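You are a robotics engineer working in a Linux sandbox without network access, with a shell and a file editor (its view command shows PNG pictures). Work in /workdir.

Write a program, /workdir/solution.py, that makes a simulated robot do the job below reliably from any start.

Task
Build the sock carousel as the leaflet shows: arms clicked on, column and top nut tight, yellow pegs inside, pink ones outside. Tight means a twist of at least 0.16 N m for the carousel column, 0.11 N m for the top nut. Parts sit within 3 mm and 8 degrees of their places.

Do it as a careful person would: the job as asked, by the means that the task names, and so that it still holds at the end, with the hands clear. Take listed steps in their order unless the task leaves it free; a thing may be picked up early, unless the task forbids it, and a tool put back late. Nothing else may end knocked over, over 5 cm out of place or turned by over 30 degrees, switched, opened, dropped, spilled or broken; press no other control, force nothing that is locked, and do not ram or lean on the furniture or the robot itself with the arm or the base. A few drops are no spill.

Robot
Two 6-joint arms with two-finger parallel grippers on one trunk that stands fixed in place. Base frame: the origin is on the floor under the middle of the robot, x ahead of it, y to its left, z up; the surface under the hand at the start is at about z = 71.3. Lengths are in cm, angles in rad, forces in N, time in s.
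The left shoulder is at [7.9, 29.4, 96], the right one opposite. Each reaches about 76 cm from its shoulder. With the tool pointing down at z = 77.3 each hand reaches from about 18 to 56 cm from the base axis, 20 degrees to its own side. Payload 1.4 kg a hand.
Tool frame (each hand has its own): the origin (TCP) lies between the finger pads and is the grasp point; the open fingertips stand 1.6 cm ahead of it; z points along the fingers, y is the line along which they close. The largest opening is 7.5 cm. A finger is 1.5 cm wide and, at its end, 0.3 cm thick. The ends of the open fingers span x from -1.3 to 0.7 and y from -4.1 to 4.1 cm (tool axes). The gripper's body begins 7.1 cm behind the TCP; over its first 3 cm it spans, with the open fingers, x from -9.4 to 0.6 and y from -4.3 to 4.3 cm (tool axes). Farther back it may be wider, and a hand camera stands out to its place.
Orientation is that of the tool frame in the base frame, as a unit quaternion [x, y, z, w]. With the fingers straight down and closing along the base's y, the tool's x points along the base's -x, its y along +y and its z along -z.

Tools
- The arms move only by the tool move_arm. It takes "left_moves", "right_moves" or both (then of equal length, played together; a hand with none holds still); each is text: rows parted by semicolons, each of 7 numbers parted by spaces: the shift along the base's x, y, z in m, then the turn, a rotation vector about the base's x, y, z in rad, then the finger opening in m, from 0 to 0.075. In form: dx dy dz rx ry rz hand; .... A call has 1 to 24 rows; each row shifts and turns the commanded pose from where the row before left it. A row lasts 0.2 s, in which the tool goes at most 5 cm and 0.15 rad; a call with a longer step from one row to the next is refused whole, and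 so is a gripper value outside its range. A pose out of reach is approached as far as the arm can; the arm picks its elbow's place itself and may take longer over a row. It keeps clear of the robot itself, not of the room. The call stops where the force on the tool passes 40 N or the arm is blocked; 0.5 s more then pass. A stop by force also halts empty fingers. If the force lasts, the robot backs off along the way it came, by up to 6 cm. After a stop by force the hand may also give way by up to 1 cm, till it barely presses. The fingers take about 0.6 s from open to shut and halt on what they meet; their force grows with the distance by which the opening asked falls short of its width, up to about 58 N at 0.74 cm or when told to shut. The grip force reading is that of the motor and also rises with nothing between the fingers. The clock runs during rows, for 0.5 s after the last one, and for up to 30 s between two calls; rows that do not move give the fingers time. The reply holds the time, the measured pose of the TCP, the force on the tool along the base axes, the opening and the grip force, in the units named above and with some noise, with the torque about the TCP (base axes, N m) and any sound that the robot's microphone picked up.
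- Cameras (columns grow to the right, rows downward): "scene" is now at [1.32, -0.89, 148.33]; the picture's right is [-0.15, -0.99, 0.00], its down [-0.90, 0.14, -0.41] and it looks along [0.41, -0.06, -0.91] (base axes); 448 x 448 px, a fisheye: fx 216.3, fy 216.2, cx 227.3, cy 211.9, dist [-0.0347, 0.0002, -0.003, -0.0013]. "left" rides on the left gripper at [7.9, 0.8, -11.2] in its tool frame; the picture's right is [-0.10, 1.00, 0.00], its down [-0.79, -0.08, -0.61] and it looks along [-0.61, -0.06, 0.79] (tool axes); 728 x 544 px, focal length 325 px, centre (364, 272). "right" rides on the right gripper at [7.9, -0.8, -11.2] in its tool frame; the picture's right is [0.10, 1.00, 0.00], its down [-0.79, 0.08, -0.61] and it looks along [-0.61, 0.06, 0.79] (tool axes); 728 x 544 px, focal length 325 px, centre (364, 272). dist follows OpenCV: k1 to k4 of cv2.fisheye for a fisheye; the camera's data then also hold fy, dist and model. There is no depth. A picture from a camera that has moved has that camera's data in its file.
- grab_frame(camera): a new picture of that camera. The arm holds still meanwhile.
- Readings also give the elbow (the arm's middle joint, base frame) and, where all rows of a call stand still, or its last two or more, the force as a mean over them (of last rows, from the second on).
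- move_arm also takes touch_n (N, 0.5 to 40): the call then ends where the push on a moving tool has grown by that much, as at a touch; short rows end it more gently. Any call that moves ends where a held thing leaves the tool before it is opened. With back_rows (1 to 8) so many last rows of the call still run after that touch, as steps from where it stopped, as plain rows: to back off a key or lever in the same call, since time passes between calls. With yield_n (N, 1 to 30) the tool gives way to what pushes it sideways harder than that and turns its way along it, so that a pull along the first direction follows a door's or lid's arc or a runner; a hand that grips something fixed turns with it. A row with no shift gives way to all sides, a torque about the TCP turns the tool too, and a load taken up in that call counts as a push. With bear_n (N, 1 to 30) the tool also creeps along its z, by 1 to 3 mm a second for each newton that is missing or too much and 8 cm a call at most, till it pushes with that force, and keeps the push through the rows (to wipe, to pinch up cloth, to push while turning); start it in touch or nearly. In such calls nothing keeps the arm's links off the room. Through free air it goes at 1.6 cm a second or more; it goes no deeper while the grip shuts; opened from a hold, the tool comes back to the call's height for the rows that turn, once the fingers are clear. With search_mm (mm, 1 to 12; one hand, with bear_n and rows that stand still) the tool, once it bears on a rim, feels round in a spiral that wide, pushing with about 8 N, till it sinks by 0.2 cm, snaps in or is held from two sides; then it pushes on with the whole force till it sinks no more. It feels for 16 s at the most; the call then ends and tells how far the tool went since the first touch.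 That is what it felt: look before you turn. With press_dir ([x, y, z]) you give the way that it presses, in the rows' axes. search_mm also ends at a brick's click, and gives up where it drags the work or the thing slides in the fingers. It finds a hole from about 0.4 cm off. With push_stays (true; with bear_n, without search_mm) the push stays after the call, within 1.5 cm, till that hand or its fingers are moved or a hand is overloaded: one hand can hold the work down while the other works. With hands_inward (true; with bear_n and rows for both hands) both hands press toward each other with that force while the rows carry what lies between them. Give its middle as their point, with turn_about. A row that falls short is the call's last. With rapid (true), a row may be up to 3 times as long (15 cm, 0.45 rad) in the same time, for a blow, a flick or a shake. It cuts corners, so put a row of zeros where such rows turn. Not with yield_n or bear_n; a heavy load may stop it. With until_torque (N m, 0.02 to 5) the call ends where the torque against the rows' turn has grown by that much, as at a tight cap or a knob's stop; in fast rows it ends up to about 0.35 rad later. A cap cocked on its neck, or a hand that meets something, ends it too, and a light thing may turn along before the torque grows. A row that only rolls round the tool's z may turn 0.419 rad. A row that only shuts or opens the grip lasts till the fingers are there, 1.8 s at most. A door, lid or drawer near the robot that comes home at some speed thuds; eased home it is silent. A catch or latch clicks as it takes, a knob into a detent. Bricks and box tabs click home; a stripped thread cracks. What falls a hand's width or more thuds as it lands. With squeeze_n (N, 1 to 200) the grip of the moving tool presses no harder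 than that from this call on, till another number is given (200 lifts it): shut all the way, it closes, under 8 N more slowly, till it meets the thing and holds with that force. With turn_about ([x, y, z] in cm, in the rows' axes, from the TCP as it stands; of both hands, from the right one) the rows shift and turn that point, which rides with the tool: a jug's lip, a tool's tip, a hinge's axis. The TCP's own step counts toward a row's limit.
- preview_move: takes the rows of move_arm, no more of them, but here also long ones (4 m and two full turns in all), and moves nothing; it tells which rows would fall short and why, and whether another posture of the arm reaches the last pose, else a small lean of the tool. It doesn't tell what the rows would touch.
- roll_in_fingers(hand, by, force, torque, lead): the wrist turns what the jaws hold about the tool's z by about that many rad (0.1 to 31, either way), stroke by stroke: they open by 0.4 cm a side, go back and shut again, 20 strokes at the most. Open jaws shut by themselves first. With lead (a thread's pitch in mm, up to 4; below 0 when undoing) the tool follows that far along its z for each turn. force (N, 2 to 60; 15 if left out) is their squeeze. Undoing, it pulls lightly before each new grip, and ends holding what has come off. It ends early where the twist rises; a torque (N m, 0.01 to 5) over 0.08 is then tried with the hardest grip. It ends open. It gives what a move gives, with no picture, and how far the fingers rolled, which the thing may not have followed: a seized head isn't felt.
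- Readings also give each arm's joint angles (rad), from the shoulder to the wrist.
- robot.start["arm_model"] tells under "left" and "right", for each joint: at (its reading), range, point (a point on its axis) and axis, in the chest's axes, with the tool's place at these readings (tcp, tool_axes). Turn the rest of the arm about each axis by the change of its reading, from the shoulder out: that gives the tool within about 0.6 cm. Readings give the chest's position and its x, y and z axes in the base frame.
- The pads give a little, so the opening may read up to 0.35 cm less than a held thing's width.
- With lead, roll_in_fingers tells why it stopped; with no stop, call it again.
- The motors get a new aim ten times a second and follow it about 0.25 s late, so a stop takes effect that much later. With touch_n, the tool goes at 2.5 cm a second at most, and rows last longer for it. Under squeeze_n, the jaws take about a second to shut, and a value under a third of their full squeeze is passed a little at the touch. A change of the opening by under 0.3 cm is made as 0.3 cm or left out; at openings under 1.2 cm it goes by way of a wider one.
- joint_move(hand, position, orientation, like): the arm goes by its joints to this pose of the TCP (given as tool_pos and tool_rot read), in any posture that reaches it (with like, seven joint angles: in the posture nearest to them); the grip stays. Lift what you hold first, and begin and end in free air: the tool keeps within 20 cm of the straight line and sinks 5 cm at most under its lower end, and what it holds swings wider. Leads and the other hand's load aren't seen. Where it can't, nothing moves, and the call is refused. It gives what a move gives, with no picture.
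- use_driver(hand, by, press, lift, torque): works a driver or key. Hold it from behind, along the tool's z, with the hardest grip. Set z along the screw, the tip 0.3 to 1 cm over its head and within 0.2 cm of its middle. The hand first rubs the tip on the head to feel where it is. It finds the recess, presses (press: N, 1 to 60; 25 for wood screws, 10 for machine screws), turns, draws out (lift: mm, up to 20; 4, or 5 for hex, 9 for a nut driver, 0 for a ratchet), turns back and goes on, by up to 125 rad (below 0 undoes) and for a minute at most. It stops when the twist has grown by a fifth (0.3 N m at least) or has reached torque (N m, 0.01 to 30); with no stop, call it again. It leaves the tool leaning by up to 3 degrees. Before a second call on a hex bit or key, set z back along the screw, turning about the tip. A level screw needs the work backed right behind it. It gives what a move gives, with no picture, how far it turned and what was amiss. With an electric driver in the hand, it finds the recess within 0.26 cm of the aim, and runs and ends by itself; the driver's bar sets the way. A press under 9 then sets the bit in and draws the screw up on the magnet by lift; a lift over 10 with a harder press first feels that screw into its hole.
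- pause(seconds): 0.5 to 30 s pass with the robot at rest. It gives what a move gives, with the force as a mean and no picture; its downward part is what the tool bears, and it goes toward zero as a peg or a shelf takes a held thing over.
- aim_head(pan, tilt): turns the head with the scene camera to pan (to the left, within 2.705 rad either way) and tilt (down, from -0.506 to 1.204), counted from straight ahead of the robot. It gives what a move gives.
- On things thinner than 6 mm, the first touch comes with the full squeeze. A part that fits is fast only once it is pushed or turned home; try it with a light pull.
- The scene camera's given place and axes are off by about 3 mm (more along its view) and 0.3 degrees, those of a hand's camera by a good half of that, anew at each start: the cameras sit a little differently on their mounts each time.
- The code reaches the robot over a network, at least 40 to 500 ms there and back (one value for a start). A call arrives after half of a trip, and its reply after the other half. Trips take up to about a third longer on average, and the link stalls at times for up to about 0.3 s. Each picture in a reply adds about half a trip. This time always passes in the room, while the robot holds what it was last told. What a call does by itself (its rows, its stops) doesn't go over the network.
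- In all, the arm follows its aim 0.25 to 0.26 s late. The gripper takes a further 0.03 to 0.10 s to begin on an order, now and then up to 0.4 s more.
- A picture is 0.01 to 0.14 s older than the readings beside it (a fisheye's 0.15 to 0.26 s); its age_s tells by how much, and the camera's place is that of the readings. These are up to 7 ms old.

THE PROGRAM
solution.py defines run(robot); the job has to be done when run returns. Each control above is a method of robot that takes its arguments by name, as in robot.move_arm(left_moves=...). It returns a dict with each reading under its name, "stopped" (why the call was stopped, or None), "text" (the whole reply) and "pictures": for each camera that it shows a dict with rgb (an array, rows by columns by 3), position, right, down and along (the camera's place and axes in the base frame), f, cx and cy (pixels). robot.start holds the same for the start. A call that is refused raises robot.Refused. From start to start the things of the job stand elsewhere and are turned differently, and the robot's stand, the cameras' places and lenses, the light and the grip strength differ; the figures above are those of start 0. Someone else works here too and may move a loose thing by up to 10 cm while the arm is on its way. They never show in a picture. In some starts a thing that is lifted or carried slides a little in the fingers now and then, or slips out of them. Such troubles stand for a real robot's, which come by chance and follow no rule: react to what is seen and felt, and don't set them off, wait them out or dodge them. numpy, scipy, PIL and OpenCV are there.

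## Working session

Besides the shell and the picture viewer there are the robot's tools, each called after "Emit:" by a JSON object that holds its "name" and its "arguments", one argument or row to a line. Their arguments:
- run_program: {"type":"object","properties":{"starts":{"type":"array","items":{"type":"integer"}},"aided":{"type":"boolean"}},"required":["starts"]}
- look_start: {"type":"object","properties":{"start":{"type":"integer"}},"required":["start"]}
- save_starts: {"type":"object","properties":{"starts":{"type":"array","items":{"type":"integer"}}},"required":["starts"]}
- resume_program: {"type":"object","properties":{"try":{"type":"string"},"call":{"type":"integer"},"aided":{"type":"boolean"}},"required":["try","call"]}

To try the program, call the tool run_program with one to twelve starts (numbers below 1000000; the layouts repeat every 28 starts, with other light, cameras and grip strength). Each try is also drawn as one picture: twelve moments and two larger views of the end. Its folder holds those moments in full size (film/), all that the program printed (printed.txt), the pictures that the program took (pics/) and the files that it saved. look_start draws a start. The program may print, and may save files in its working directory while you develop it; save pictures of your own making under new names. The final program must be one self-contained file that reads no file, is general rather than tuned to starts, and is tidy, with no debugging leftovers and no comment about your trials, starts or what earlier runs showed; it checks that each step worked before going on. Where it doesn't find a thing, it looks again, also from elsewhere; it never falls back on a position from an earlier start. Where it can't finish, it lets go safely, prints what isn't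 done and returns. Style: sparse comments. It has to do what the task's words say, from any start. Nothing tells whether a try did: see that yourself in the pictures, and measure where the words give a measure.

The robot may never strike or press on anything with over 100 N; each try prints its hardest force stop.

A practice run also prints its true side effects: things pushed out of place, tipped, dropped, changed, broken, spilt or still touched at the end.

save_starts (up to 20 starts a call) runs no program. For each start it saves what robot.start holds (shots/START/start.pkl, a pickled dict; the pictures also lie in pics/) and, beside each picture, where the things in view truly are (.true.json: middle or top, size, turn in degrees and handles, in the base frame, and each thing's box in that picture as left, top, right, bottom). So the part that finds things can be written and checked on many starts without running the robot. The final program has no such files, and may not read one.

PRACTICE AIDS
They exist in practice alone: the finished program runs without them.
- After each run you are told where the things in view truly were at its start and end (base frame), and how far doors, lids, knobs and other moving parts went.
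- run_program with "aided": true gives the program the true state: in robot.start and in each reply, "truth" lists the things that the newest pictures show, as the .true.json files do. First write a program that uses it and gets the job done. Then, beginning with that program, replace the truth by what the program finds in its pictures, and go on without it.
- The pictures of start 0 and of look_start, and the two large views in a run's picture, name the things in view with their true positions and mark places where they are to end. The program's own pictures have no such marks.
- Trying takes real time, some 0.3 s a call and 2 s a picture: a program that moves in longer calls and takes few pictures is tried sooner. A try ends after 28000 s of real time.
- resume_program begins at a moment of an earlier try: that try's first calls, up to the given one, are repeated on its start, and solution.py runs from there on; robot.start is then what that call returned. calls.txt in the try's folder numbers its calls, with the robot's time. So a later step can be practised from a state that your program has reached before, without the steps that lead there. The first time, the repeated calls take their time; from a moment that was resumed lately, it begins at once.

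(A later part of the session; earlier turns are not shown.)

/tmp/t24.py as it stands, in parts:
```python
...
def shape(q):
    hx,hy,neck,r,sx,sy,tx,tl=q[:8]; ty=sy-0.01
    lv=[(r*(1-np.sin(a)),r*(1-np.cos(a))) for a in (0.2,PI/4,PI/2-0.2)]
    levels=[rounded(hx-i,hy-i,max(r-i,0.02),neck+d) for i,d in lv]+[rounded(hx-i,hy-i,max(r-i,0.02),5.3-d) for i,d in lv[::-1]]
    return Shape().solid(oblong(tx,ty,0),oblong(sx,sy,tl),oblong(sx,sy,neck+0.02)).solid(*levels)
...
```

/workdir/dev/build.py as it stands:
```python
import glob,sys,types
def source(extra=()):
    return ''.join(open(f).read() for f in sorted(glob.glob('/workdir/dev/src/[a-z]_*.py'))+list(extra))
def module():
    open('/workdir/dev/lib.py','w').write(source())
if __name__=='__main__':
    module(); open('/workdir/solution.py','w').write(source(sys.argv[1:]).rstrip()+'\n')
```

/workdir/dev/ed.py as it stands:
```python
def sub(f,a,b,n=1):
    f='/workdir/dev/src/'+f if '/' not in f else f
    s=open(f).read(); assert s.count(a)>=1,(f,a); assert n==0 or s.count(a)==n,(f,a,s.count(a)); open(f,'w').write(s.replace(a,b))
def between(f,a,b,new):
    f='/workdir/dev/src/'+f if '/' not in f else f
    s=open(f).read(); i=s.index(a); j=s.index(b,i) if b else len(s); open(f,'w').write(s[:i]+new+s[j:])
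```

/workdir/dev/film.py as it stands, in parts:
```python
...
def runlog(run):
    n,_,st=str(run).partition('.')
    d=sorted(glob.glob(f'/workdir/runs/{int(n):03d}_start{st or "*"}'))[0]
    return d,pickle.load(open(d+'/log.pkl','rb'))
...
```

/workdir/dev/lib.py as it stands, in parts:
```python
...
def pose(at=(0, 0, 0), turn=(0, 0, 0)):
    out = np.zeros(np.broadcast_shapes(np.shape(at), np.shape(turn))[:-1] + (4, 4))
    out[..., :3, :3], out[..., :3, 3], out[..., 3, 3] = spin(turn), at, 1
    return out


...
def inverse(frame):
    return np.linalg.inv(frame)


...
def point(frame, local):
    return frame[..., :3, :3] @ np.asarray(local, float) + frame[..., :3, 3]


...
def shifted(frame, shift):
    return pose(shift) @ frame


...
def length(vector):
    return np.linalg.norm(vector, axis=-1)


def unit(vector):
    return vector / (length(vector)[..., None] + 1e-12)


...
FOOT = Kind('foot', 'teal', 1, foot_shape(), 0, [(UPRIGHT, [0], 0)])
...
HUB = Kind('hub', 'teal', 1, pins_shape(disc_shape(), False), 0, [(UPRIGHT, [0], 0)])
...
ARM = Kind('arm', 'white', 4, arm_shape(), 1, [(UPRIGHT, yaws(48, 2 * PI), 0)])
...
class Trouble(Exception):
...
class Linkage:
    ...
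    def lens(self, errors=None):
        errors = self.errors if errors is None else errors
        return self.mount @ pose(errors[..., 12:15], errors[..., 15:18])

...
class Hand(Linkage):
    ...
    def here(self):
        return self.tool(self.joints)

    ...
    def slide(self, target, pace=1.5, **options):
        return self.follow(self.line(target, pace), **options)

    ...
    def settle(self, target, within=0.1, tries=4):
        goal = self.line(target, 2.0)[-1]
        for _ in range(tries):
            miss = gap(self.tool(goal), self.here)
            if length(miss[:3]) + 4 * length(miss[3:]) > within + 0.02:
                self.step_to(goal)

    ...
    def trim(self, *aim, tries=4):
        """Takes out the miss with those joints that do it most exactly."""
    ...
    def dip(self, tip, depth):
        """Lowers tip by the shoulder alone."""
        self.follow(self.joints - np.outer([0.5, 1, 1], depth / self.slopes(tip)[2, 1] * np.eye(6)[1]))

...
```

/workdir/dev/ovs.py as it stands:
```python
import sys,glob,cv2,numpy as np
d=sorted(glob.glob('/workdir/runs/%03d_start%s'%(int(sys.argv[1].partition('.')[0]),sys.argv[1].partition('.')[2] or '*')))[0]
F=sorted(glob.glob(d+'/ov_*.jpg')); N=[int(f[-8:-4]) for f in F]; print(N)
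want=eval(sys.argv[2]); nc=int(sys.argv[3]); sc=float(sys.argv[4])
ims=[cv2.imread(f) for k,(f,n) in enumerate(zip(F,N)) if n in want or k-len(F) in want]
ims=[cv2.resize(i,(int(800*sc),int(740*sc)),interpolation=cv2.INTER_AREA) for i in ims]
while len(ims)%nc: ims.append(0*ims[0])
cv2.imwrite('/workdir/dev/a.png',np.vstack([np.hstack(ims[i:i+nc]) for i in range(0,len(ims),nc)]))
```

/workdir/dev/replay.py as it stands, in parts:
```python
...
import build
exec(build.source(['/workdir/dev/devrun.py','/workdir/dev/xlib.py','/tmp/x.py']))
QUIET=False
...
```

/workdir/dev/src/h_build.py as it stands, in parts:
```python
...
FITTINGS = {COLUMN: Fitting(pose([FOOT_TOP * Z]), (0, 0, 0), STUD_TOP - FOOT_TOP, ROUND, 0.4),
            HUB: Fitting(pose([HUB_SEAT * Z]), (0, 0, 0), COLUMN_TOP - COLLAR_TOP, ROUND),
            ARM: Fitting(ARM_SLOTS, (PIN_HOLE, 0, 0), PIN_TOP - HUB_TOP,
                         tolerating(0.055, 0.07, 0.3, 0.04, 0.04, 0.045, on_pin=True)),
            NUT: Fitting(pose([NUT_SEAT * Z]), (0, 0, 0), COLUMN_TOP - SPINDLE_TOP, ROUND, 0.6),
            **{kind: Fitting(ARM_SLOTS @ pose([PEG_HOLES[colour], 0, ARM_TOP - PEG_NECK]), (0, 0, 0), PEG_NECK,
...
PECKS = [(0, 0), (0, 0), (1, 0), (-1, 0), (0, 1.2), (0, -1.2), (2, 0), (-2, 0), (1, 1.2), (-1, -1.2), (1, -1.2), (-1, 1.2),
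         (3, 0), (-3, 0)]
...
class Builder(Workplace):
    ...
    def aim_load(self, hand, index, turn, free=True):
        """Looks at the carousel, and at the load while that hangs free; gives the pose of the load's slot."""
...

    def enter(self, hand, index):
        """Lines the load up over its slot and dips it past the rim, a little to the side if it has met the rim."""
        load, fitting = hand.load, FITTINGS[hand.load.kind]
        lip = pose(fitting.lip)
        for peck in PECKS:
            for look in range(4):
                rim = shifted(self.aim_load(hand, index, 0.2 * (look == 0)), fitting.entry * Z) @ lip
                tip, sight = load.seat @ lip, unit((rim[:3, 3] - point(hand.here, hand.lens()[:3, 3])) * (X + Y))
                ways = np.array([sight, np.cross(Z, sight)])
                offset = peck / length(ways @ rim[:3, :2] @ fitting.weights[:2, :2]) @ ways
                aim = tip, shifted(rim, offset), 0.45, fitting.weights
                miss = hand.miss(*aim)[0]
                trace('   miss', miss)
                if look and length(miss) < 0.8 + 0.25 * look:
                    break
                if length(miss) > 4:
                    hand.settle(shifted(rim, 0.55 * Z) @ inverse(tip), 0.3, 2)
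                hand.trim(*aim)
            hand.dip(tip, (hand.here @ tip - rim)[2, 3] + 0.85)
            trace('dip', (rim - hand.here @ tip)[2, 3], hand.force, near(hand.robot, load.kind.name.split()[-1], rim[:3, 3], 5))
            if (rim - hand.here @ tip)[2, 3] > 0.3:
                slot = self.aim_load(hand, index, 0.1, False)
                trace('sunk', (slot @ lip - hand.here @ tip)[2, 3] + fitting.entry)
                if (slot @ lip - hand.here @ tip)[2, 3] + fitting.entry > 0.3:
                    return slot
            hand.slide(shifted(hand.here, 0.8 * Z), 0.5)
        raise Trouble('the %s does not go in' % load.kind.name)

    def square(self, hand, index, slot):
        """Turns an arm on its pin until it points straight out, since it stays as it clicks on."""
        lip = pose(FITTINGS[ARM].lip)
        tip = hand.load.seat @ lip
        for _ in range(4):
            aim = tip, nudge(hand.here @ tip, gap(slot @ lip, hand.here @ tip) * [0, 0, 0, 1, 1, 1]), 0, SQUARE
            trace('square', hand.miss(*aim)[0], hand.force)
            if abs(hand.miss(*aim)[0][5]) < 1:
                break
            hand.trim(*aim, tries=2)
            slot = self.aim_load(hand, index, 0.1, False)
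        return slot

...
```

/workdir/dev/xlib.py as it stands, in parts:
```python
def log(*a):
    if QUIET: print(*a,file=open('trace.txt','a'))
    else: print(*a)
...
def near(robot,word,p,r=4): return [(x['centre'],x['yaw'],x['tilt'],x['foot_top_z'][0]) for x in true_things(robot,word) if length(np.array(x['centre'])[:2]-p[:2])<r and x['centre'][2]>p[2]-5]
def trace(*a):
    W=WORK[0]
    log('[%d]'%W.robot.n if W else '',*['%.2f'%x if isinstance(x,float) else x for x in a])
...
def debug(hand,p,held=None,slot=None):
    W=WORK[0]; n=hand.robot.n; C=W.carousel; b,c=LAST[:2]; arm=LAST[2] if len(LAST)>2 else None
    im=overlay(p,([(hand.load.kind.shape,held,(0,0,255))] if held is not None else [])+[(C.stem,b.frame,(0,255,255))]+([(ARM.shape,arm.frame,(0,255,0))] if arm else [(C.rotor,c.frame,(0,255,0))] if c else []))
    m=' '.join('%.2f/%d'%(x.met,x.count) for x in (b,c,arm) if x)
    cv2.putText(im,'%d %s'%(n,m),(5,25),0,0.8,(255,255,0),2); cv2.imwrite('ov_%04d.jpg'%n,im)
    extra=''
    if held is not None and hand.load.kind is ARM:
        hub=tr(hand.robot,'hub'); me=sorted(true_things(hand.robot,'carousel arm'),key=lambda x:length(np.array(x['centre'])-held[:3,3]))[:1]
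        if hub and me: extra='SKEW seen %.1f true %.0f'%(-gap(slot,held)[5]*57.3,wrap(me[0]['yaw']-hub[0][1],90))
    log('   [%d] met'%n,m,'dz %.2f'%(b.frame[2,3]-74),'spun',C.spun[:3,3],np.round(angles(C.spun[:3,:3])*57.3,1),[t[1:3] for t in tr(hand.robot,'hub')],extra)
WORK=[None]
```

```bash
cd /workdir; cat runs/048_start2/printed.txt; cut -c1-200 runs/048_start2/trace.txt | grep -v "held\|confirm\|pick miss"
```

```text
[295] move arm 2.30 left [0.35] [0.96] [1.8] 2 [38.99 -3.92 74.51]
   [310] met 0.93/68 0.83/55 dz -0.00 spun [-0.02 -0.02 -0.01] [-0.  -0.  10.4] [(-169.0, 0)] SKEW seen -1.0 true -2
[310]    miss [-18.65   5.81  -4.4   -0.24   0.25  -4.25]
   [317] met 0.93/90 0.72/58 dz -0.04 spun [ 0.03  0.   -0.04] [-0.  -0.  10.4] [(-169.0, 0)] SKEW seen 2.4 true 1
[317]    miss [ 2.49 -2.3  -0.17 -0.26 -0.04  0.92]
   [322] met 0.92/79 0.78/57 dz -0.09 spun [ 0.04  0.   -0.01] [-0.  -0.  10.4] [(-169.0, 0)] SKEW seen -2.2 true -3
[322]    miss [-0.17  0.72 -0.16  0.3   0.19  0.3 ]
[323] dip 0.55 [-1.7  1.6  2.5] [([22.7, 15.8, 86.7], -172.0, 3, 86.1)]
   [324] met 0.86/72 0.71/51 dz -0.02 spun [ 0.08 -0.04  0.05] [0.  0.  9.4] [(-172.0, 3)] SKEW seen -1.3 true 0
[324] sunk 0.68
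[324] square [0.   0.   0.   0.91 0.67 0.9 ] [-1.7  1.6  2.5]
[325] push 6 [-1.7 -1.4 13.3] 
[326] push 12 [-0.7 -1.4 19.3] snap
   [328] met 0.85/77 0.72/46 dz 0.02 spun [ 0.04  0.01 -0.02] [-0. -0.  8.] [(-172.0, 3)] SKEW seen 0.1 true 0
[328] skew [0.   0.   0.06 0.  ]
[328] seated [-0.12 -0.01  0.07  0.04  0.04 -0.02] [-1.7  0.4  7.4] [([22.6, 15.8, 86.2], -172.0, 3, 85.5)]
   [332] met 0.82/66 0.91/235 dz -0.05 spun [-0.05 -0.04  0.23] [ 0.5 -3.8  8.1] [(-172.0, 5)] 
[332] inspect arm 2 0.06 met 0.98 127.00 colour 0.97 0.86
== state 332 t=569 cpu=3 [('arm', 2)]
[332] move arm 2.45 left [0.] [0.] [1.8] 0 [45.04  8.9  74.5 ]
   [342] met 0.91/59 0.88/216 dz -0.11 spun [-0.02 -0.    0.19] [ 0.4 -3.5  7.9] [(-172.0, 5)] SKEW seen 0.4 true 0
[342]    miss [ 12.26 -10.3   -4.28  -0.44  -0.63   8.08]
   [346] met 0.93/94 0.82/217 dz -0.06 spun [-0.02  0.    0.2 ] [-0.5 -3.   7.9] [(-172.0, 4)] SKEW seen -0.7 true -1
[346]    miss [-4.47  0.09  0.55 -0.25  0.39  0.23]
   [352] met 0.93/95 0.84/219 dz -0.04 spun [-0.03 -0.    0.21] [-0.6 -2.9  8. ] [(-172.0, 4)] SKEW seen 1.5 true 1
[352]    miss [ 2.2  -0.63 -0.24 -0.21  0.08 -0.05]
   [357] met 0.95/91 0.89/218 dz -0.05 spun [-0.04  0.    0.22] [-0.8 -2.8  8. ] [(-172.0, 4)] SKEW seen 3.3 true 3
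[357]    miss [ 0.27 -0.33 -0.17 -0.48  0.27 -0.98]
[358] dip 0.71 [-0.9  0.   3.1] [([34.3, 17.8, 86.8], 11.0, 2, 86.1)]
   [359] met 0.86/100 0.88/227 dz -0.04 spun [-0.1   0.03  0.15] [ 0.6 -0.7 12.3] [(-168.0, 2)] SKEW seen -1.1 true -1
[359] sunk 0.60
[359] square [ 0.    0.    0.   -0.33  0.18  0.77] [-0.9  0.   3.1]
[360] push 6 [ 2.1  0.1 12.5] 
[361] push 12 [ 0.8  0.2 17.1] snap
   [363] met 0.90/98 0.83/240 dz -0.10 spun [-0.09 -0.    0.14] [ 0.2  0.9 12.3] [(-168.0, 1)] SKEW seen -1.1 true -1
[363] skew [-1.12  0.    0.06  0.  ]
[363] seated [-0.13 -0.02  0.08  0.01 -0.01 -0.02] [0.  0.4 5.1] [([34.3, 17.8, 86.4], 11.0, 1, 85.9)]
   [367] met 0.89/54 0.89/317 dz -0.08 spun [-0.05  0.02  0.13] [-0.2  0.1 12.4] [(-168.0, 0)] 
[367] inspect arm 0 0.07 met 0.99 118.00 colour 0.91 0.95
== state 367 t=613 cpu=5 [('arm', 0)]
[367] move arm 2.34 left [0.17] [0.02] [1.8] 3 [44.15 -0.16 74.51]
   [377] met 0.79/75 0.90/416 dz -0.02 spun [-0.08  0.05  0.12] [-0.5 -0.1 12.2] [(-168.0, 0)] SKEW seen 1.9 true 2
[377]    miss [ 6.63  6.32 -4.94  0.14 -0.44 -5.76]
   [384] met 0.86/119 0.94/438 dz -0.07 spun [-0.03  0.04  0.11] [-0.6  0.1 12.5] [(-168.0, 0)] SKEW seen -3.9 true -3
[384]    miss [-2.05 -0.66  0.12  0.01  0.16  2.03]
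   [389] met 0.82/115 0.94/428 dz -0.06 spun [-0.05  0.04  0.11] [-0.6  0.  12.5] [(-168.0, 0)] SKEW seen -1.2 true -1
[389]    miss [ 2.17 -1.05  0.09 -0.1  -0.14  1.3 ]
   [391] met 0.85/115 0.93/438 dz -0.05 spun [-0.03  0.05  0.11] [-0.6  0.1 12.6] [(-168.0, 0)] SKEW seen -1.8 true -1
[391]    miss [-0.59  0.51  0.14  0.04  0.03  0.28]
[392] dip -0.07 [-3.7  0.3  8.3] [([29.7, 10.4, 87.3], -79.0, 1, 86.8)]
   [394] met 0.83/107 0.93/437 dz -0.06 spun [-0.02  0.05  0.11] [-0.5  0.1 12.6] [(-168.0, 0)] SKEW seen -1.7 true -1
[394]    miss [-0.46  2.11 -1.24  0.42 -0.46 -1.02]
   [399] met 0.81/109 0.92/428 dz -0.06 spun [-0.05  0.05  0.11] [-0.5  0.  12.6] [(-168.0, 0)] SKEW seen -3.5 true -3
[399]    miss [ 0.44  0.85 -0.13  0.55 -0.7   0.68]
   [404] met 0.82/108 0.94/427 dz -0.06 spun [-0.04  0.04  0.11] [-0.6  0.  12.5] [(-168.0, 0)] SKEW seen -4.0 true -3
[404]    miss [ 0.44  0.37 -0.13  0.51 -0.74  1.26]
   [409] met 0.82/107 0.94/428 dz -0.06 spun [-0.04  0.04  0.11] [-0.6  0.  12.4] [(-168.0, 0)] SKEW seen -4.0 true -3
[409]    miss [ 0.4   0.42 -0.13  0.51 -0.75  1.21]
[414] dip -0.02 [-2.6  1.7  6.6] [([29.6, 10.6, 87.1], -81.0, 3, 86.5)]
   [416] met 0.84/104 0.94/423 dz -0.07 spun [-0.03 -0.03  0.12] [-0.4  0.  11.2] [(-169.0, 0)] SKEW seen -2.0 true -2
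[416]    miss [ 3.22  0.65 -1.04  0.94 -1.07  0.24]
   [421] met 0.82/108 0.94/431 dz -0.02 spun [-0.04 -0.03  0.12] [-0.4  0.  11.3] [(-169.0, 0)] SKEW seen -1.3 true -1
[421]    miss [-1.92 -1.   -0.13  1.   -0.99  1.28]
   [426] met 0.90/108 0.93/429 dz -0.02 spun [-0.02 -0.03  0.11] [-0.5  0.1 11.2] [(-169.0, 0)] SKEW seen 0.8 true 1
[426]    miss [ 0.35 -0.16 -0.17  0.98 -1.16 -0.21]
   [431] met 0.85/106 0.95/430 dz -0.02 spun [-0.01 -0.03  0.11] [-0.4  0.1 11.4] [(-169.0, 0)] SKEW seen 0.5 true 1
[431]    miss [-0.07 -0.9  -0.19  0.95 -1.11  0.5 ]
[436] dip -0.06 [-2.9  1.6  6.6] [([29.8, 10.5, 87.1], -78.0, 5, 86.2)]
   [438] met 0.86/102 0.90/420 dz -0.08 spun [ 0.   -0.03  0.1 ] [-0.5  0.2 11.3] [(-169.0, 0)] SKEW seen 1.1 true 1
[438]    miss [ 0.81  2.24 -1.54  1.45 -1.84 -2.24]
   [444] met 0.82/123 0.94/430 dz 0.03 spun [-0.02 -0.02  0.12] [-0.6  0.  11.3] [(-169.0, 0)] SKEW seen -3.1 true -3
[444]    miss [-0.91 -0.5   0.47 -0.05  0.09  1.6 ]
   [446] met 0.84/119 0.93/434 dz -0.00 spun [-0.   -0.02  0.12] [-0.5  0.2 11.2] [(-169.0, 0)] SKEW seen -1.5 true -1
[446]    miss [ 0.25  0.35 -0.08 -0.08  0.09  0.29]
[447] dip 0.65 [-1.8  0.   6.3] [([29.5, 10.8, 86.5], -80.0, 2, 85.9)]
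   [448] met 0.86/129 0.95/451 dz -0.00 spun [-0.06  0.03  0.15] [-0.2  1.4  8.1] [(-172.0, 2)] SKEW seen 1.7 true 2
[448] sunk 0.71
[448] square [ 0.    0.    0.   -0.04 -0.4  -1.18] [-1.8  0.   6.3]
   [451] met 0.83/127 0.94/451 dz -0.00 spun [-0.02  0.06  0.15] [-0.2  1.5  8. ] [(-172.0, 1)] SKEW seen 1.4 true 2
[451] square [ 0.    0.    0.   -0.04 -0.39 -1.03] [-0.5 -0.1  3.7]
   [453] met 0.82/127 0.94/451 dz 0.01 spun [-0.    0.06  0.14] [-0.1  1.5  8. ] [(-172.0, 1)] SKEW seen 1.3 true 1
[453] square [ 0.    0.    0.   -0.04 -0.38 -0.92] [-1.1 -0.3  3.1]
[454] push 6 [-0.5 -0.8 11.4] 
[455] push 12 [ 0.4 -0.4 18.5] snap
   [457] met 0.85/134 0.95/451 dz -0.02 spun [0.03 0.04 0.13] [0.3 1.1 8.4] [(-172.0, 1)] SKEW seen 1.1 true 2
[457] skew [-1.12  0.    0.06  1.14]
[457] seated [ 0.04  0.19  0.1   0.02 -0.    0.02] [-1.  -0.2  5.7] [([29.5, 10.7, 86.4], -80.0, 1, 85.8)]
   [461] met 0.83/64 0.94/437 dz -0.04 spun [0.01 0.11 0.11] [-0.2 -0.   8.6] [(-172.0, 0)] 
[461] inspect arm 3 0.05 met 0.96 116.00 colour 0.96 0.96
== state 461 t=725 cpu=11 [('arm', 3)]
[461] move arm 2.90 left [0.35] [0.96] [1.8] 1 [33.47 -7.85 74.51]
   [472] met 0.93/79 0.97/255 dz 0.01 spun [-0.01  0.11  0.09] [-0.6  0.   8.5] [(-172.0, 0)] SKEW seen -0.5 true 0
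[472]    miss [-10.89 -17.92  -3.12  -1.     0.83  14.49]
   [478] met 0.93/67 0.95/292 dz 0.02 spun [-0.01  0.11  0.1 ] [-0.3  0.   8.4] [(-172.0, 0)] SKEW seen -1.6 true -1
[478]    miss [ 3.91  2.53  0.41  0.29 -0.07 -1.4 ]
   [484] met 0.92/76 0.98/270 dz 0.10 spun [-0.02  0.14  0.09] [-0.5 -0.   8.5] [(-172.0, 0)] SKEW seen -3.6 true -3
[484]    miss [-0.88 -0.43  0.58  0.22  0.11  1.73]
   [487] met 0.96/65 0.98/300 dz 0.03 spun [0.   0.13 0.09] [-0.5  0.   8.5] [(-172.0, 0)] SKEW seen 1.1 true 2
[487]    miss [ 0.5   0.86 -0.22  0.07 -0.03 -1.09]
[488] dip 0.70 [-1.6  0.7  3.4] [([27.5, 22.6, 86.7], 100.0, 2, 86.1)]
   [489] met 0.92/103 0.97/253 dz 0.04 spun [-0.05  0.1   0.15] [ 0.   1.8 10. ] [(-170.0, 2)] SKEW seen -0.6 true 0
[489] sunk 0.83
[489] square [ 0.    0.    0.   -0.15  0.29  0.37] [-1.6  0.7  3.4]
[490] push 6 [-0.9  0.5 10.6] snap
   [492] met 0.95/154 0.98/241 dz -0.01 spun [-0.03  0.09  0.13] [-1.1  1.1 10.2] [(-170.0, 1)] SKEW seen -0.7 true 0
[492] skew [-1.12 -0.67  0.06  1.14]
[492] seated [-0.01  0.07 -0.09  0.02  0.01 -0.01] [-3.2  1.4 -1. ] [([27.5, 22.6, 86.4], 100.0, 1, 85.8)]
   [496] met 0.87/90 0.96/497 dz -0.06 spun [-0.02  0.11  0.11] [-0.2  0.1 10.4] [(-170.0, 0)] 
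[496] inspect arm 1 0.06 met 0.98 138.00 colour 0.92 0.96
== state 496 t=768 cpu=13 [('arm', 1)]
```

```bash
cd /workdir; cat > /tmp/t25.py <<'E'
from replay import *
d,L=runlog('48')
for e in L['log']:
    if e['n'] in (384,389,391,392,393,394,404,409,413,414,416,431,435,436,438,446,447,448,457):
        r=e['r']; a=[x for x in r.get('truth') or [] if x['name']=='carousel arm' and length(np.array(x['centre'])-[29.6,10.6,87])<2]; h=[x['centre'] for x in r.get('truth') or [] if x['name']=='carousel hub']
        print(e['n'],e['kind'],r.get('left_tool_pos'),r.get('left_joint angles'),[(x['centre'],x['yaw'],x['tilt'],x['foot_top_z']) for x in a],h)
E
dev/py /tmp/t25.py; grep "held" runs/048_start2/trace.txt | sed -n 8,26p; dev/py dev/ovs.py 48 "[391,409,446]" 3 0.7
```

```text
384 grab_frame None None [([29.7, 10.4, 87.8], -81.0, 2, [87.1, 88.4])] [[28.5, 16.7, 85.8]]
389 grab_frame None None [([29.8, 10.7, 87.7], -79.0, 1, [87.1, 88.3])] [[28.5, 16.7, 85.8]]
391 grab_frame None None [([29.7, 10.5, 87.7], -79.0, 1, [87.1, 88.4])] [[28.5, 16.7, 85.8]]
392 move_arm [28.9, 14.68, 88.83] [0.609, 0.094, 0.0, 2.08, 0.859, 1.421, -0.764] [([29.7, 10.4, 87.3], -79.0, 1, [86.8, 87.9])] [[28.5, 16.6, 85.9]]
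393 move_arm [28.92, 14.71, 89.66] [0.607, 0.075, 0.0, 2.066, 0.883, 1.421, -0.766] [([29.7, 10.4, 88.1], -79.0, 1, [87.5, 88.6])] [[28.5, 16.7, 85.8]]
394 grab_frame None None [([29.7, 10.5, 88.1], -79.0, 1, [87.5, 88.6])] [[28.5, 16.7, 85.8]]
404 grab_frame None None [([29.6, 10.5, 87.7], -81.0, 2, [87.1, 88.3])] [[28.5, 16.7, 85.8]]
409 grab_frame None None [([29.6, 10.5, 87.7], -81.0, 2, [87.1, 88.3])] [[28.5, 16.7, 85.8]]
413 move_arm [28.85, 14.73, 89.32] [0.611, 0.087, 0.0, 2.066, 0.885, 1.422, -0.787] [([29.6, 10.5, 87.7], -81.0, 2, [87.1, 88.3])] [[28.5, 16.7, 85.8]]
414 move_arm [28.89, 14.81, 88.77] [0.609, 0.122, 0.0, 2.051, 0.895, 1.422, -0.787] [([29.6, 10.6, 87.1], -81.0, 3, [86.5, 87.8])] [[28.5, 16.6, 85.9]]
416 grab_frame None None [([29.6, 10.5, 87.9], -81.0, 3, [87.2, 88.5])] [[28.5, 16.6, 85.8]]
431 grab_frame None None [([29.9, 10.4, 87.6], -78.0, 3, [87.0, 88.3])] [[28.5, 16.6, 85.8]]
435 move_arm [29.05, 14.65, 89.33] [0.607, 0.119, 0.0, 2.033, 0.904, 1.429, -0.73] [([29.9, 10.4, 87.6], -77.0, 3, [86.9, 88.3])] [[28.5, 16.6, 85.8]]
436 move_arm [28.97, 14.66, 88.86] [0.609, 0.15, 0.0, 2.018, 0.92, 1.429, -0.73] [([29.8, 10.5, 87.1], -78.0, 5, [86.2, 87.9])] [[28.5, 16.6, 85.8]]
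438 grab_frame None None [([29.8, 10.5, 87.9], -78.0, 5, [87.1, 88.7])] [[28.5, 16.6, 85.8]]
446 grab_frame None None [([29.6, 10.5, 87.8], -80.0, 1, [87.2, 88.4])] [[28.5, 16.6, 85.8]]
447 move_arm [28.73, 15.02, 88.08] [0.6, 0.091, 0.0, 2.115, 0.827, 1.417, -0.78] [([29.5, 10.8, 86.5], -80.0, 2, [85.9, 87.1])] [[28.5, 16.6, 85.8]]
448 grab_frame None None [([29.5, 10.8, 86.5], -80.0, 2, [85.9, 87.1])] [[28.5, 16.6, 85.8]]
457 grab_frame None None [([29.5, 10.7, 86.4], -80.0, 1, [85.8, 87.0])] [[28.6, 16.6, 85.8]]
[377]    held 0.92 71.00 [-3.86 -0.01  2.48]
[384]    held 0.94 71.00 [-3.85 -0.02  2.48]
[389]    held 0.90 71.00 [-3.86 -0.02  2.48]
[391]    held 0.92 71.00 [-3.87 -0.03  2.49]
[394]    held 0.96 72.00 [-3.85 -0.03  2.52]
[399]    held 0.99 72.00 [-3.85 -0.03  2.53]
[404]    held 0.99 72.00 [-3.85 -0.03  2.52]
[409]    held 0.99 72.00 [-3.85 -0.04  2.53]
[416]    held 0.97 71.00 [-3.85 -0.05  2.52]
[421]    held 0.96 71.00 [-3.86 -0.05  2.53]
[426]    held 0.92 71.00 [-3.85 -0.05  2.53]
[431]    held 0.93 71.00 [-3.84 -0.05  2.52]
[438]    held 0.94 71.00 [-3.84 -0.05  2.56]
[444]    held 0.94 71.00 [-3.85 -0.06  2.57]
[446]    held 0.97 71.00 [-3.84 -0.06  2.57]
[472]    held 0.94 175.00 [ 3.24 -0.07  0.82]
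[478]    held 0.91 175.00 [ 3.24 -0.08  0.82]
[484]    held 0.90 174.00 [ 3.23 -0.08  0.83]
[487]    held 0.91 175.00 [ 3.24 -0.08  0.82]
[310, 317, 322, 324, 328, 332, 342, 346, 352, 357, 359, 363, 367, 377, 384, 389, 391, 394, 399, 404, 409, 416, 421, 426, 431, 438, 444, 446, 448, 451, 453, 457, 461, 472, 478, 484, 487, 489, 492, 496]
```

View /workdir/dev/a.png

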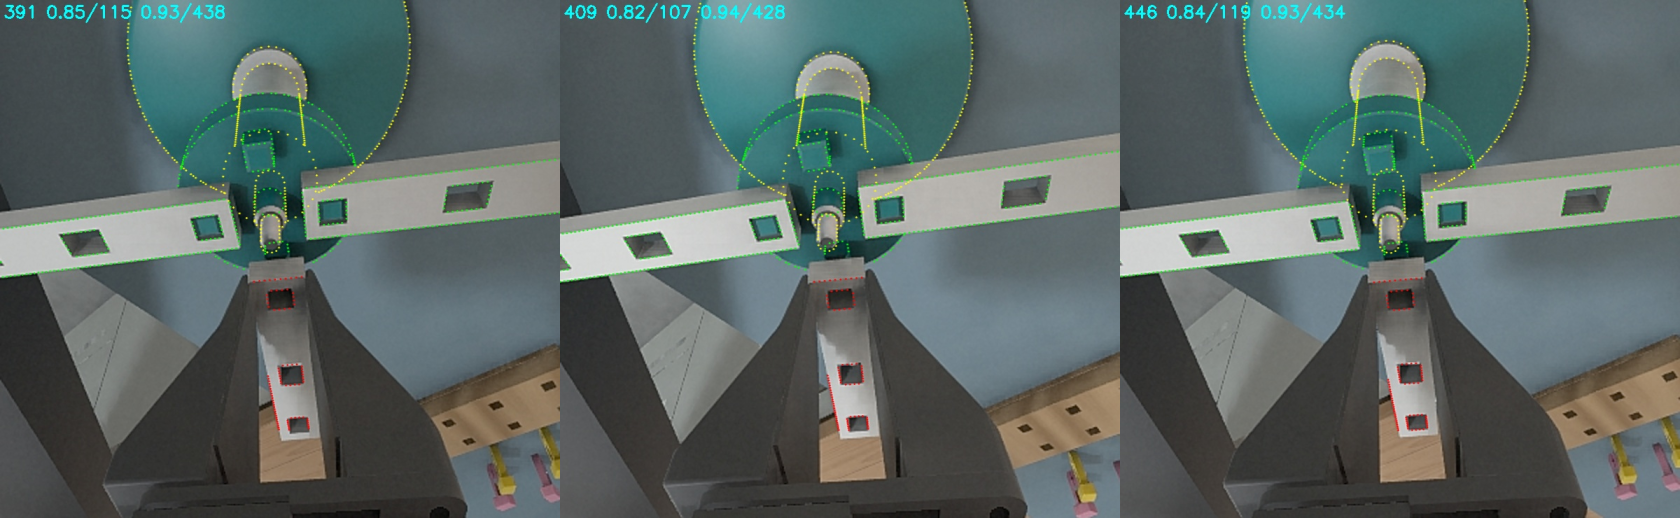

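```bash
cd /workdir; cat > /tmp/e4.py <<'E'
import sys; sys.path.insert(0,'/workdir/dev')
from ed import *
between('h_build.py',"PECKS = ","SWEEP","""PECKS = [(0, 0), (0, 0), (0, 0), (0, 1.2), (0, -1.2), (1.7, 0), (-1.7, 0), (1.7, 1.2), (-1.7, -1.2), (1.7, -1.2), (-1.7, 1.2),
         (0, 2.4), (0, -2.4)]
""")
between('h_build.py',"    def enter(self","    def square(",'''    def line_up(self, hand, index, offset):
        """Brings the load's lip to just above the rim of its slot, offset from where that is seen; gives this rim."""
        fitting = FITTINGS[hand.load.kind]
        for look in range(4):
            rim = shifted(self.aim_load(hand, index, 0.2 * (look == 0)), fitting.entry * Z + offset) @ pose(fitting.lip)
            tip = hand.load.seat @ pose(fitting.lip)
            aim = tip, rim, 0.45, fitting.weights
            miss = length(hand.miss(*aim)[0])
            trace('   miss', hand.miss(*aim)[0])
            if look and miss < 0.8 + 0.25 * look:
                break
            if miss > 4:
                hand.settle(shifted(rim, 0.55 * Z) @ inverse(tip), 0.3, 2)
            hand.trim(*aim)
        return rim

    def enter(self, hand, index):
        """Dips the load past the rim of its slot. Where it lands on the rim, that shows how far off the seen distance is."""
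        load, fitting = hand.load, FITTINGS[hand.load.kind]
        error, steps = np.zeros(3), np.zeros((2, 3))
        for peck in PECKS:
            rim, tip = self.line_up(hand, index, error + peck @ steps), load.seat @ pose(fitting.lip)
            hand.dip(tip, (hand.here @ tip - rim)[2, 3] + 0.85)
            trace('dip', (rim - hand.here @ tip)[2, 3], hand.force, near(hand.robot, load.kind.name.split()[-1], rim[:3, 3], 5))
            slot = self.aim_load(hand, index, 0.1, False)
            sunk = (slot @ pose(fitting.lip) - hand.here @ tip)[2, 3] + fitting.entry
            trace('sunk', sunk, error)
            if min(sunk + error[2], (rim - hand.here @ tip)[2, 3]) > 0.3:
                return shifted(slot, error)
            sight = unit((rim - hand.here @ hand.lens())[:3, 3])
            error = -sight * np.clip(sunk, -0.4, 0.4) * sight[2] / (sight[2] ** 2 + 0.05)
            steps = unit(np.array([sight * (X + Y), np.cross(Z, sight)]))
            steps /= length(steps @ rim[:3, :2] @ fitting.weights[:2, :2])[:, None]
            hand.slide(shifted(hand.here, 0.8 * Z), 0.5)
        raise Trouble('the %s does not go in' % load.kind.name)

''')
sub('/workdir/dev/xlib.py',"    log('   [%d] met'%n,m,","""    if held is not None:
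        kind=hand.load.kind; mid=point(held,kind.shape.middle); T=hand.robot.truth or []
        ref,word=(point(arm.frame,ARM.shape.middle),'carousel arm') if arm else (point(c.frame,HUB.shape.middle),'hub') if kind is ARM else (point(b.frame,FOOT.shape.middle),'foot')
        near1=lambda w,p:min([np.array(x['centre']) for x in T if w in x['name'] and 'block' not in x['name']]+[np.full(3,999.)],key=lambda q:length(q-p))
        sight=unit(point(held,FITTINGS[kind].lip)-p.eye); true=near1(kind.name.split()[-1],mid)-near1(word,ref); e=mid-ref-true; e0=point(hand.here@hand.load.taken,kind.shape.middle)-ref-true
        extra+=' ERR %s lean %.0f along %.2f prior %.2f lat %.2f'%(kind.name.split()[0],hand.load.move.grip.leans[0]*57.3,e@sight,e0@sight,length(e-e@sight*sight))
    log('   [%d] met'%n,m,""")
E
python3 /tmp/e4.py; grep "== state" runs/047_start3/printed.txt | cut -c1-80; dev/go 47.3 423
```

```text
== state 47 t=114 cpu=18 []
== state 65 t=149 cpu=21 []
== state 82 t=177 cpu=24 []
== state 98 t=204 cpu=27 []
== state 133 t=261 cpu=30 [('column', 0)]
== state 250 t=457 cpu=31 [('column', 0)]
== state 276 t=504 cpu=33 [('hub', 0)]
== state 300 t=537 cpu=36 [('arm', 3)]
== state 326 t=579 cpu=38 [('arm', 1)]
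== state 370 t=644 cpu=42 [('arm', 2)]
== state 398 t=689 cpu=45 [('arm', 0)]
== state 423 t=730 cpu=48 [('nut', 0)]
== state 502 t=919 cpu=50 [('nut', 0)]
== state 527 t=956 cpu=54 [('yellow peg', 3)]
== state 671 t=1168 cpu=65 [('yellow peg', 0)]
== state 699 t=1210 cpu=68 [('yellow peg', 2)]
== state 739 t=1271 cpu=72 [('pink peg', 3)]
== state 817 t=1408 cpu=81 [('pink peg', 2)]
== state 894 t=1532 cpu=88 [('pink peg', 1)]
runs/047_start3
```

```bash
cd /workdir; dev/go 47.3 502
```

```text
runs/047_start3
```

Emit:
{"name": "resume_program", "arguments": {
  "try": "047_start3",
  "call": 502,
  "aided": true
}}

```text
start 3: the program ran to its end; ended at 3130 s after 1481 calls; force stops 0; side effects: none; picture: runs/049_start3/film.png
truly, at the start (base frame, cm): weighted carousel foot middle [37.8, -7.3, 75.8], turned -91.0 degrees; carousel hub middle [48.7, -39.9, 75.1], turned -78.0 degrees; carousel arm middle [25.4, -28.1, 74.5], turned 110.0 degrees; carousel arm middle [32.2, -57.6, 74.5], turned -91.0 degrees; carousel arm middle [31.1, -29.3, 74.5], turned 85.0 degrees; carousel arm middle [38.1, -24.1, 74.5], turned -109.0 degrees; yellow sock peg middle [31.2, -17.4, 76.6], turned 65.0 degrees; yellow sock peg middle [45.9, -47.3, 76.6], turned -33.0 degrees; yellow sock peg middle [49.2, -9.0, 76.6], turned 147.0 degrees; yellow sock peg middle [37.0, -33.6, 76.6], turned -3.0 degrees; pink sock peg middle [23.5, -10.8, 76.6], turned -46.0 degrees; pink sock peg middle [25.7, -36.5, 76.6], turned -15.0 degrees; pink sock peg middle [39.5, -57.9, 76.6], turned -105.0 degrees; pink sock peg middle [29.4, -37.3, 76.6], turned 99.0 degrees; carousel column middle [46.5, -23.1, 75.6], turned -70.0 degrees; top nut middle [56.3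, -51.8, 75.0], turned 84.0 degrees
truly, at the end (base frame, cm): weighted carousel foot middle [37.8, -7.3, 75.8], turned -91.0 degrees; carousel hub middle [37.8, -7.3, 85.8], turned -52.0 degrees; carousel arm middle [34.2, -2.5, 86.4], turned 127.0 degrees; carousel arm middle [42.6, -3.8, 86.4], turned 35.0 degrees; carousel arm middle [41.5, -12.0, 86.4], turned -52.0 degrees; carousel arm middle [33.1, -10.9, 86.4], turned -143.0 degrees; yellow sock peg middle [33.1, -10.9, 85.6], turned 37.0 degrees; yellow sock peg middle [42.6, -3.8, 85.6], turned 35.0 degrees; yellow sock peg middle [45.1, -30.7, 74.8], turned -109.0 degrees; yellow sock peg middle [34.2, -2.6, 85.6], turned -53.0 degrees; pink sock peg middle [23.8, -65.7, 76.7], turned -89.0 degrees; pink sock peg middle [25.7, -36.5, 76.6], turned -15.0 degrees; pink sock peg middle [29.4, -37.3, 76.6], turned 99.0 degrees; carousel column middle [37.8, -7.3, 82.1], turned -100.0 degrees; top nut middle [37.8, -7.3, 88.0], turned 144.0 degrees; peg block middle [32.5, -44.5, 75.2], turned -90.0 degrees
Trying again: the yellow peg does not go in
Trying again: the yellow peg does not go in
Trying again: the yellow peg does not go in
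Trying again: no hand can take hold of the yellow peg
Trying again: no hand can take hold of the yellow peg
Trying again: no hand can take hold of the yellow peg
Trying again: no hand can take hold of the yellow peg
Trying again: no hand can take hold of the yellow peg
Trying again: no hand can take hold of the yellow peg
Traceback (most recent call last):
  File "solution.py", line 2569, in run
    W.build()
    ~~~~~~~^^
  File "solution.py", line 2376, in build
    if self.attempt(self.next_step):
       ~~~~~~~~~~~~^^^^^^^^^^^^^^^^
  File "solution.py", line 2345, in attempt
    raise Trouble('too many setbacks')
<run_path>.Trouble: too many setbacks
```

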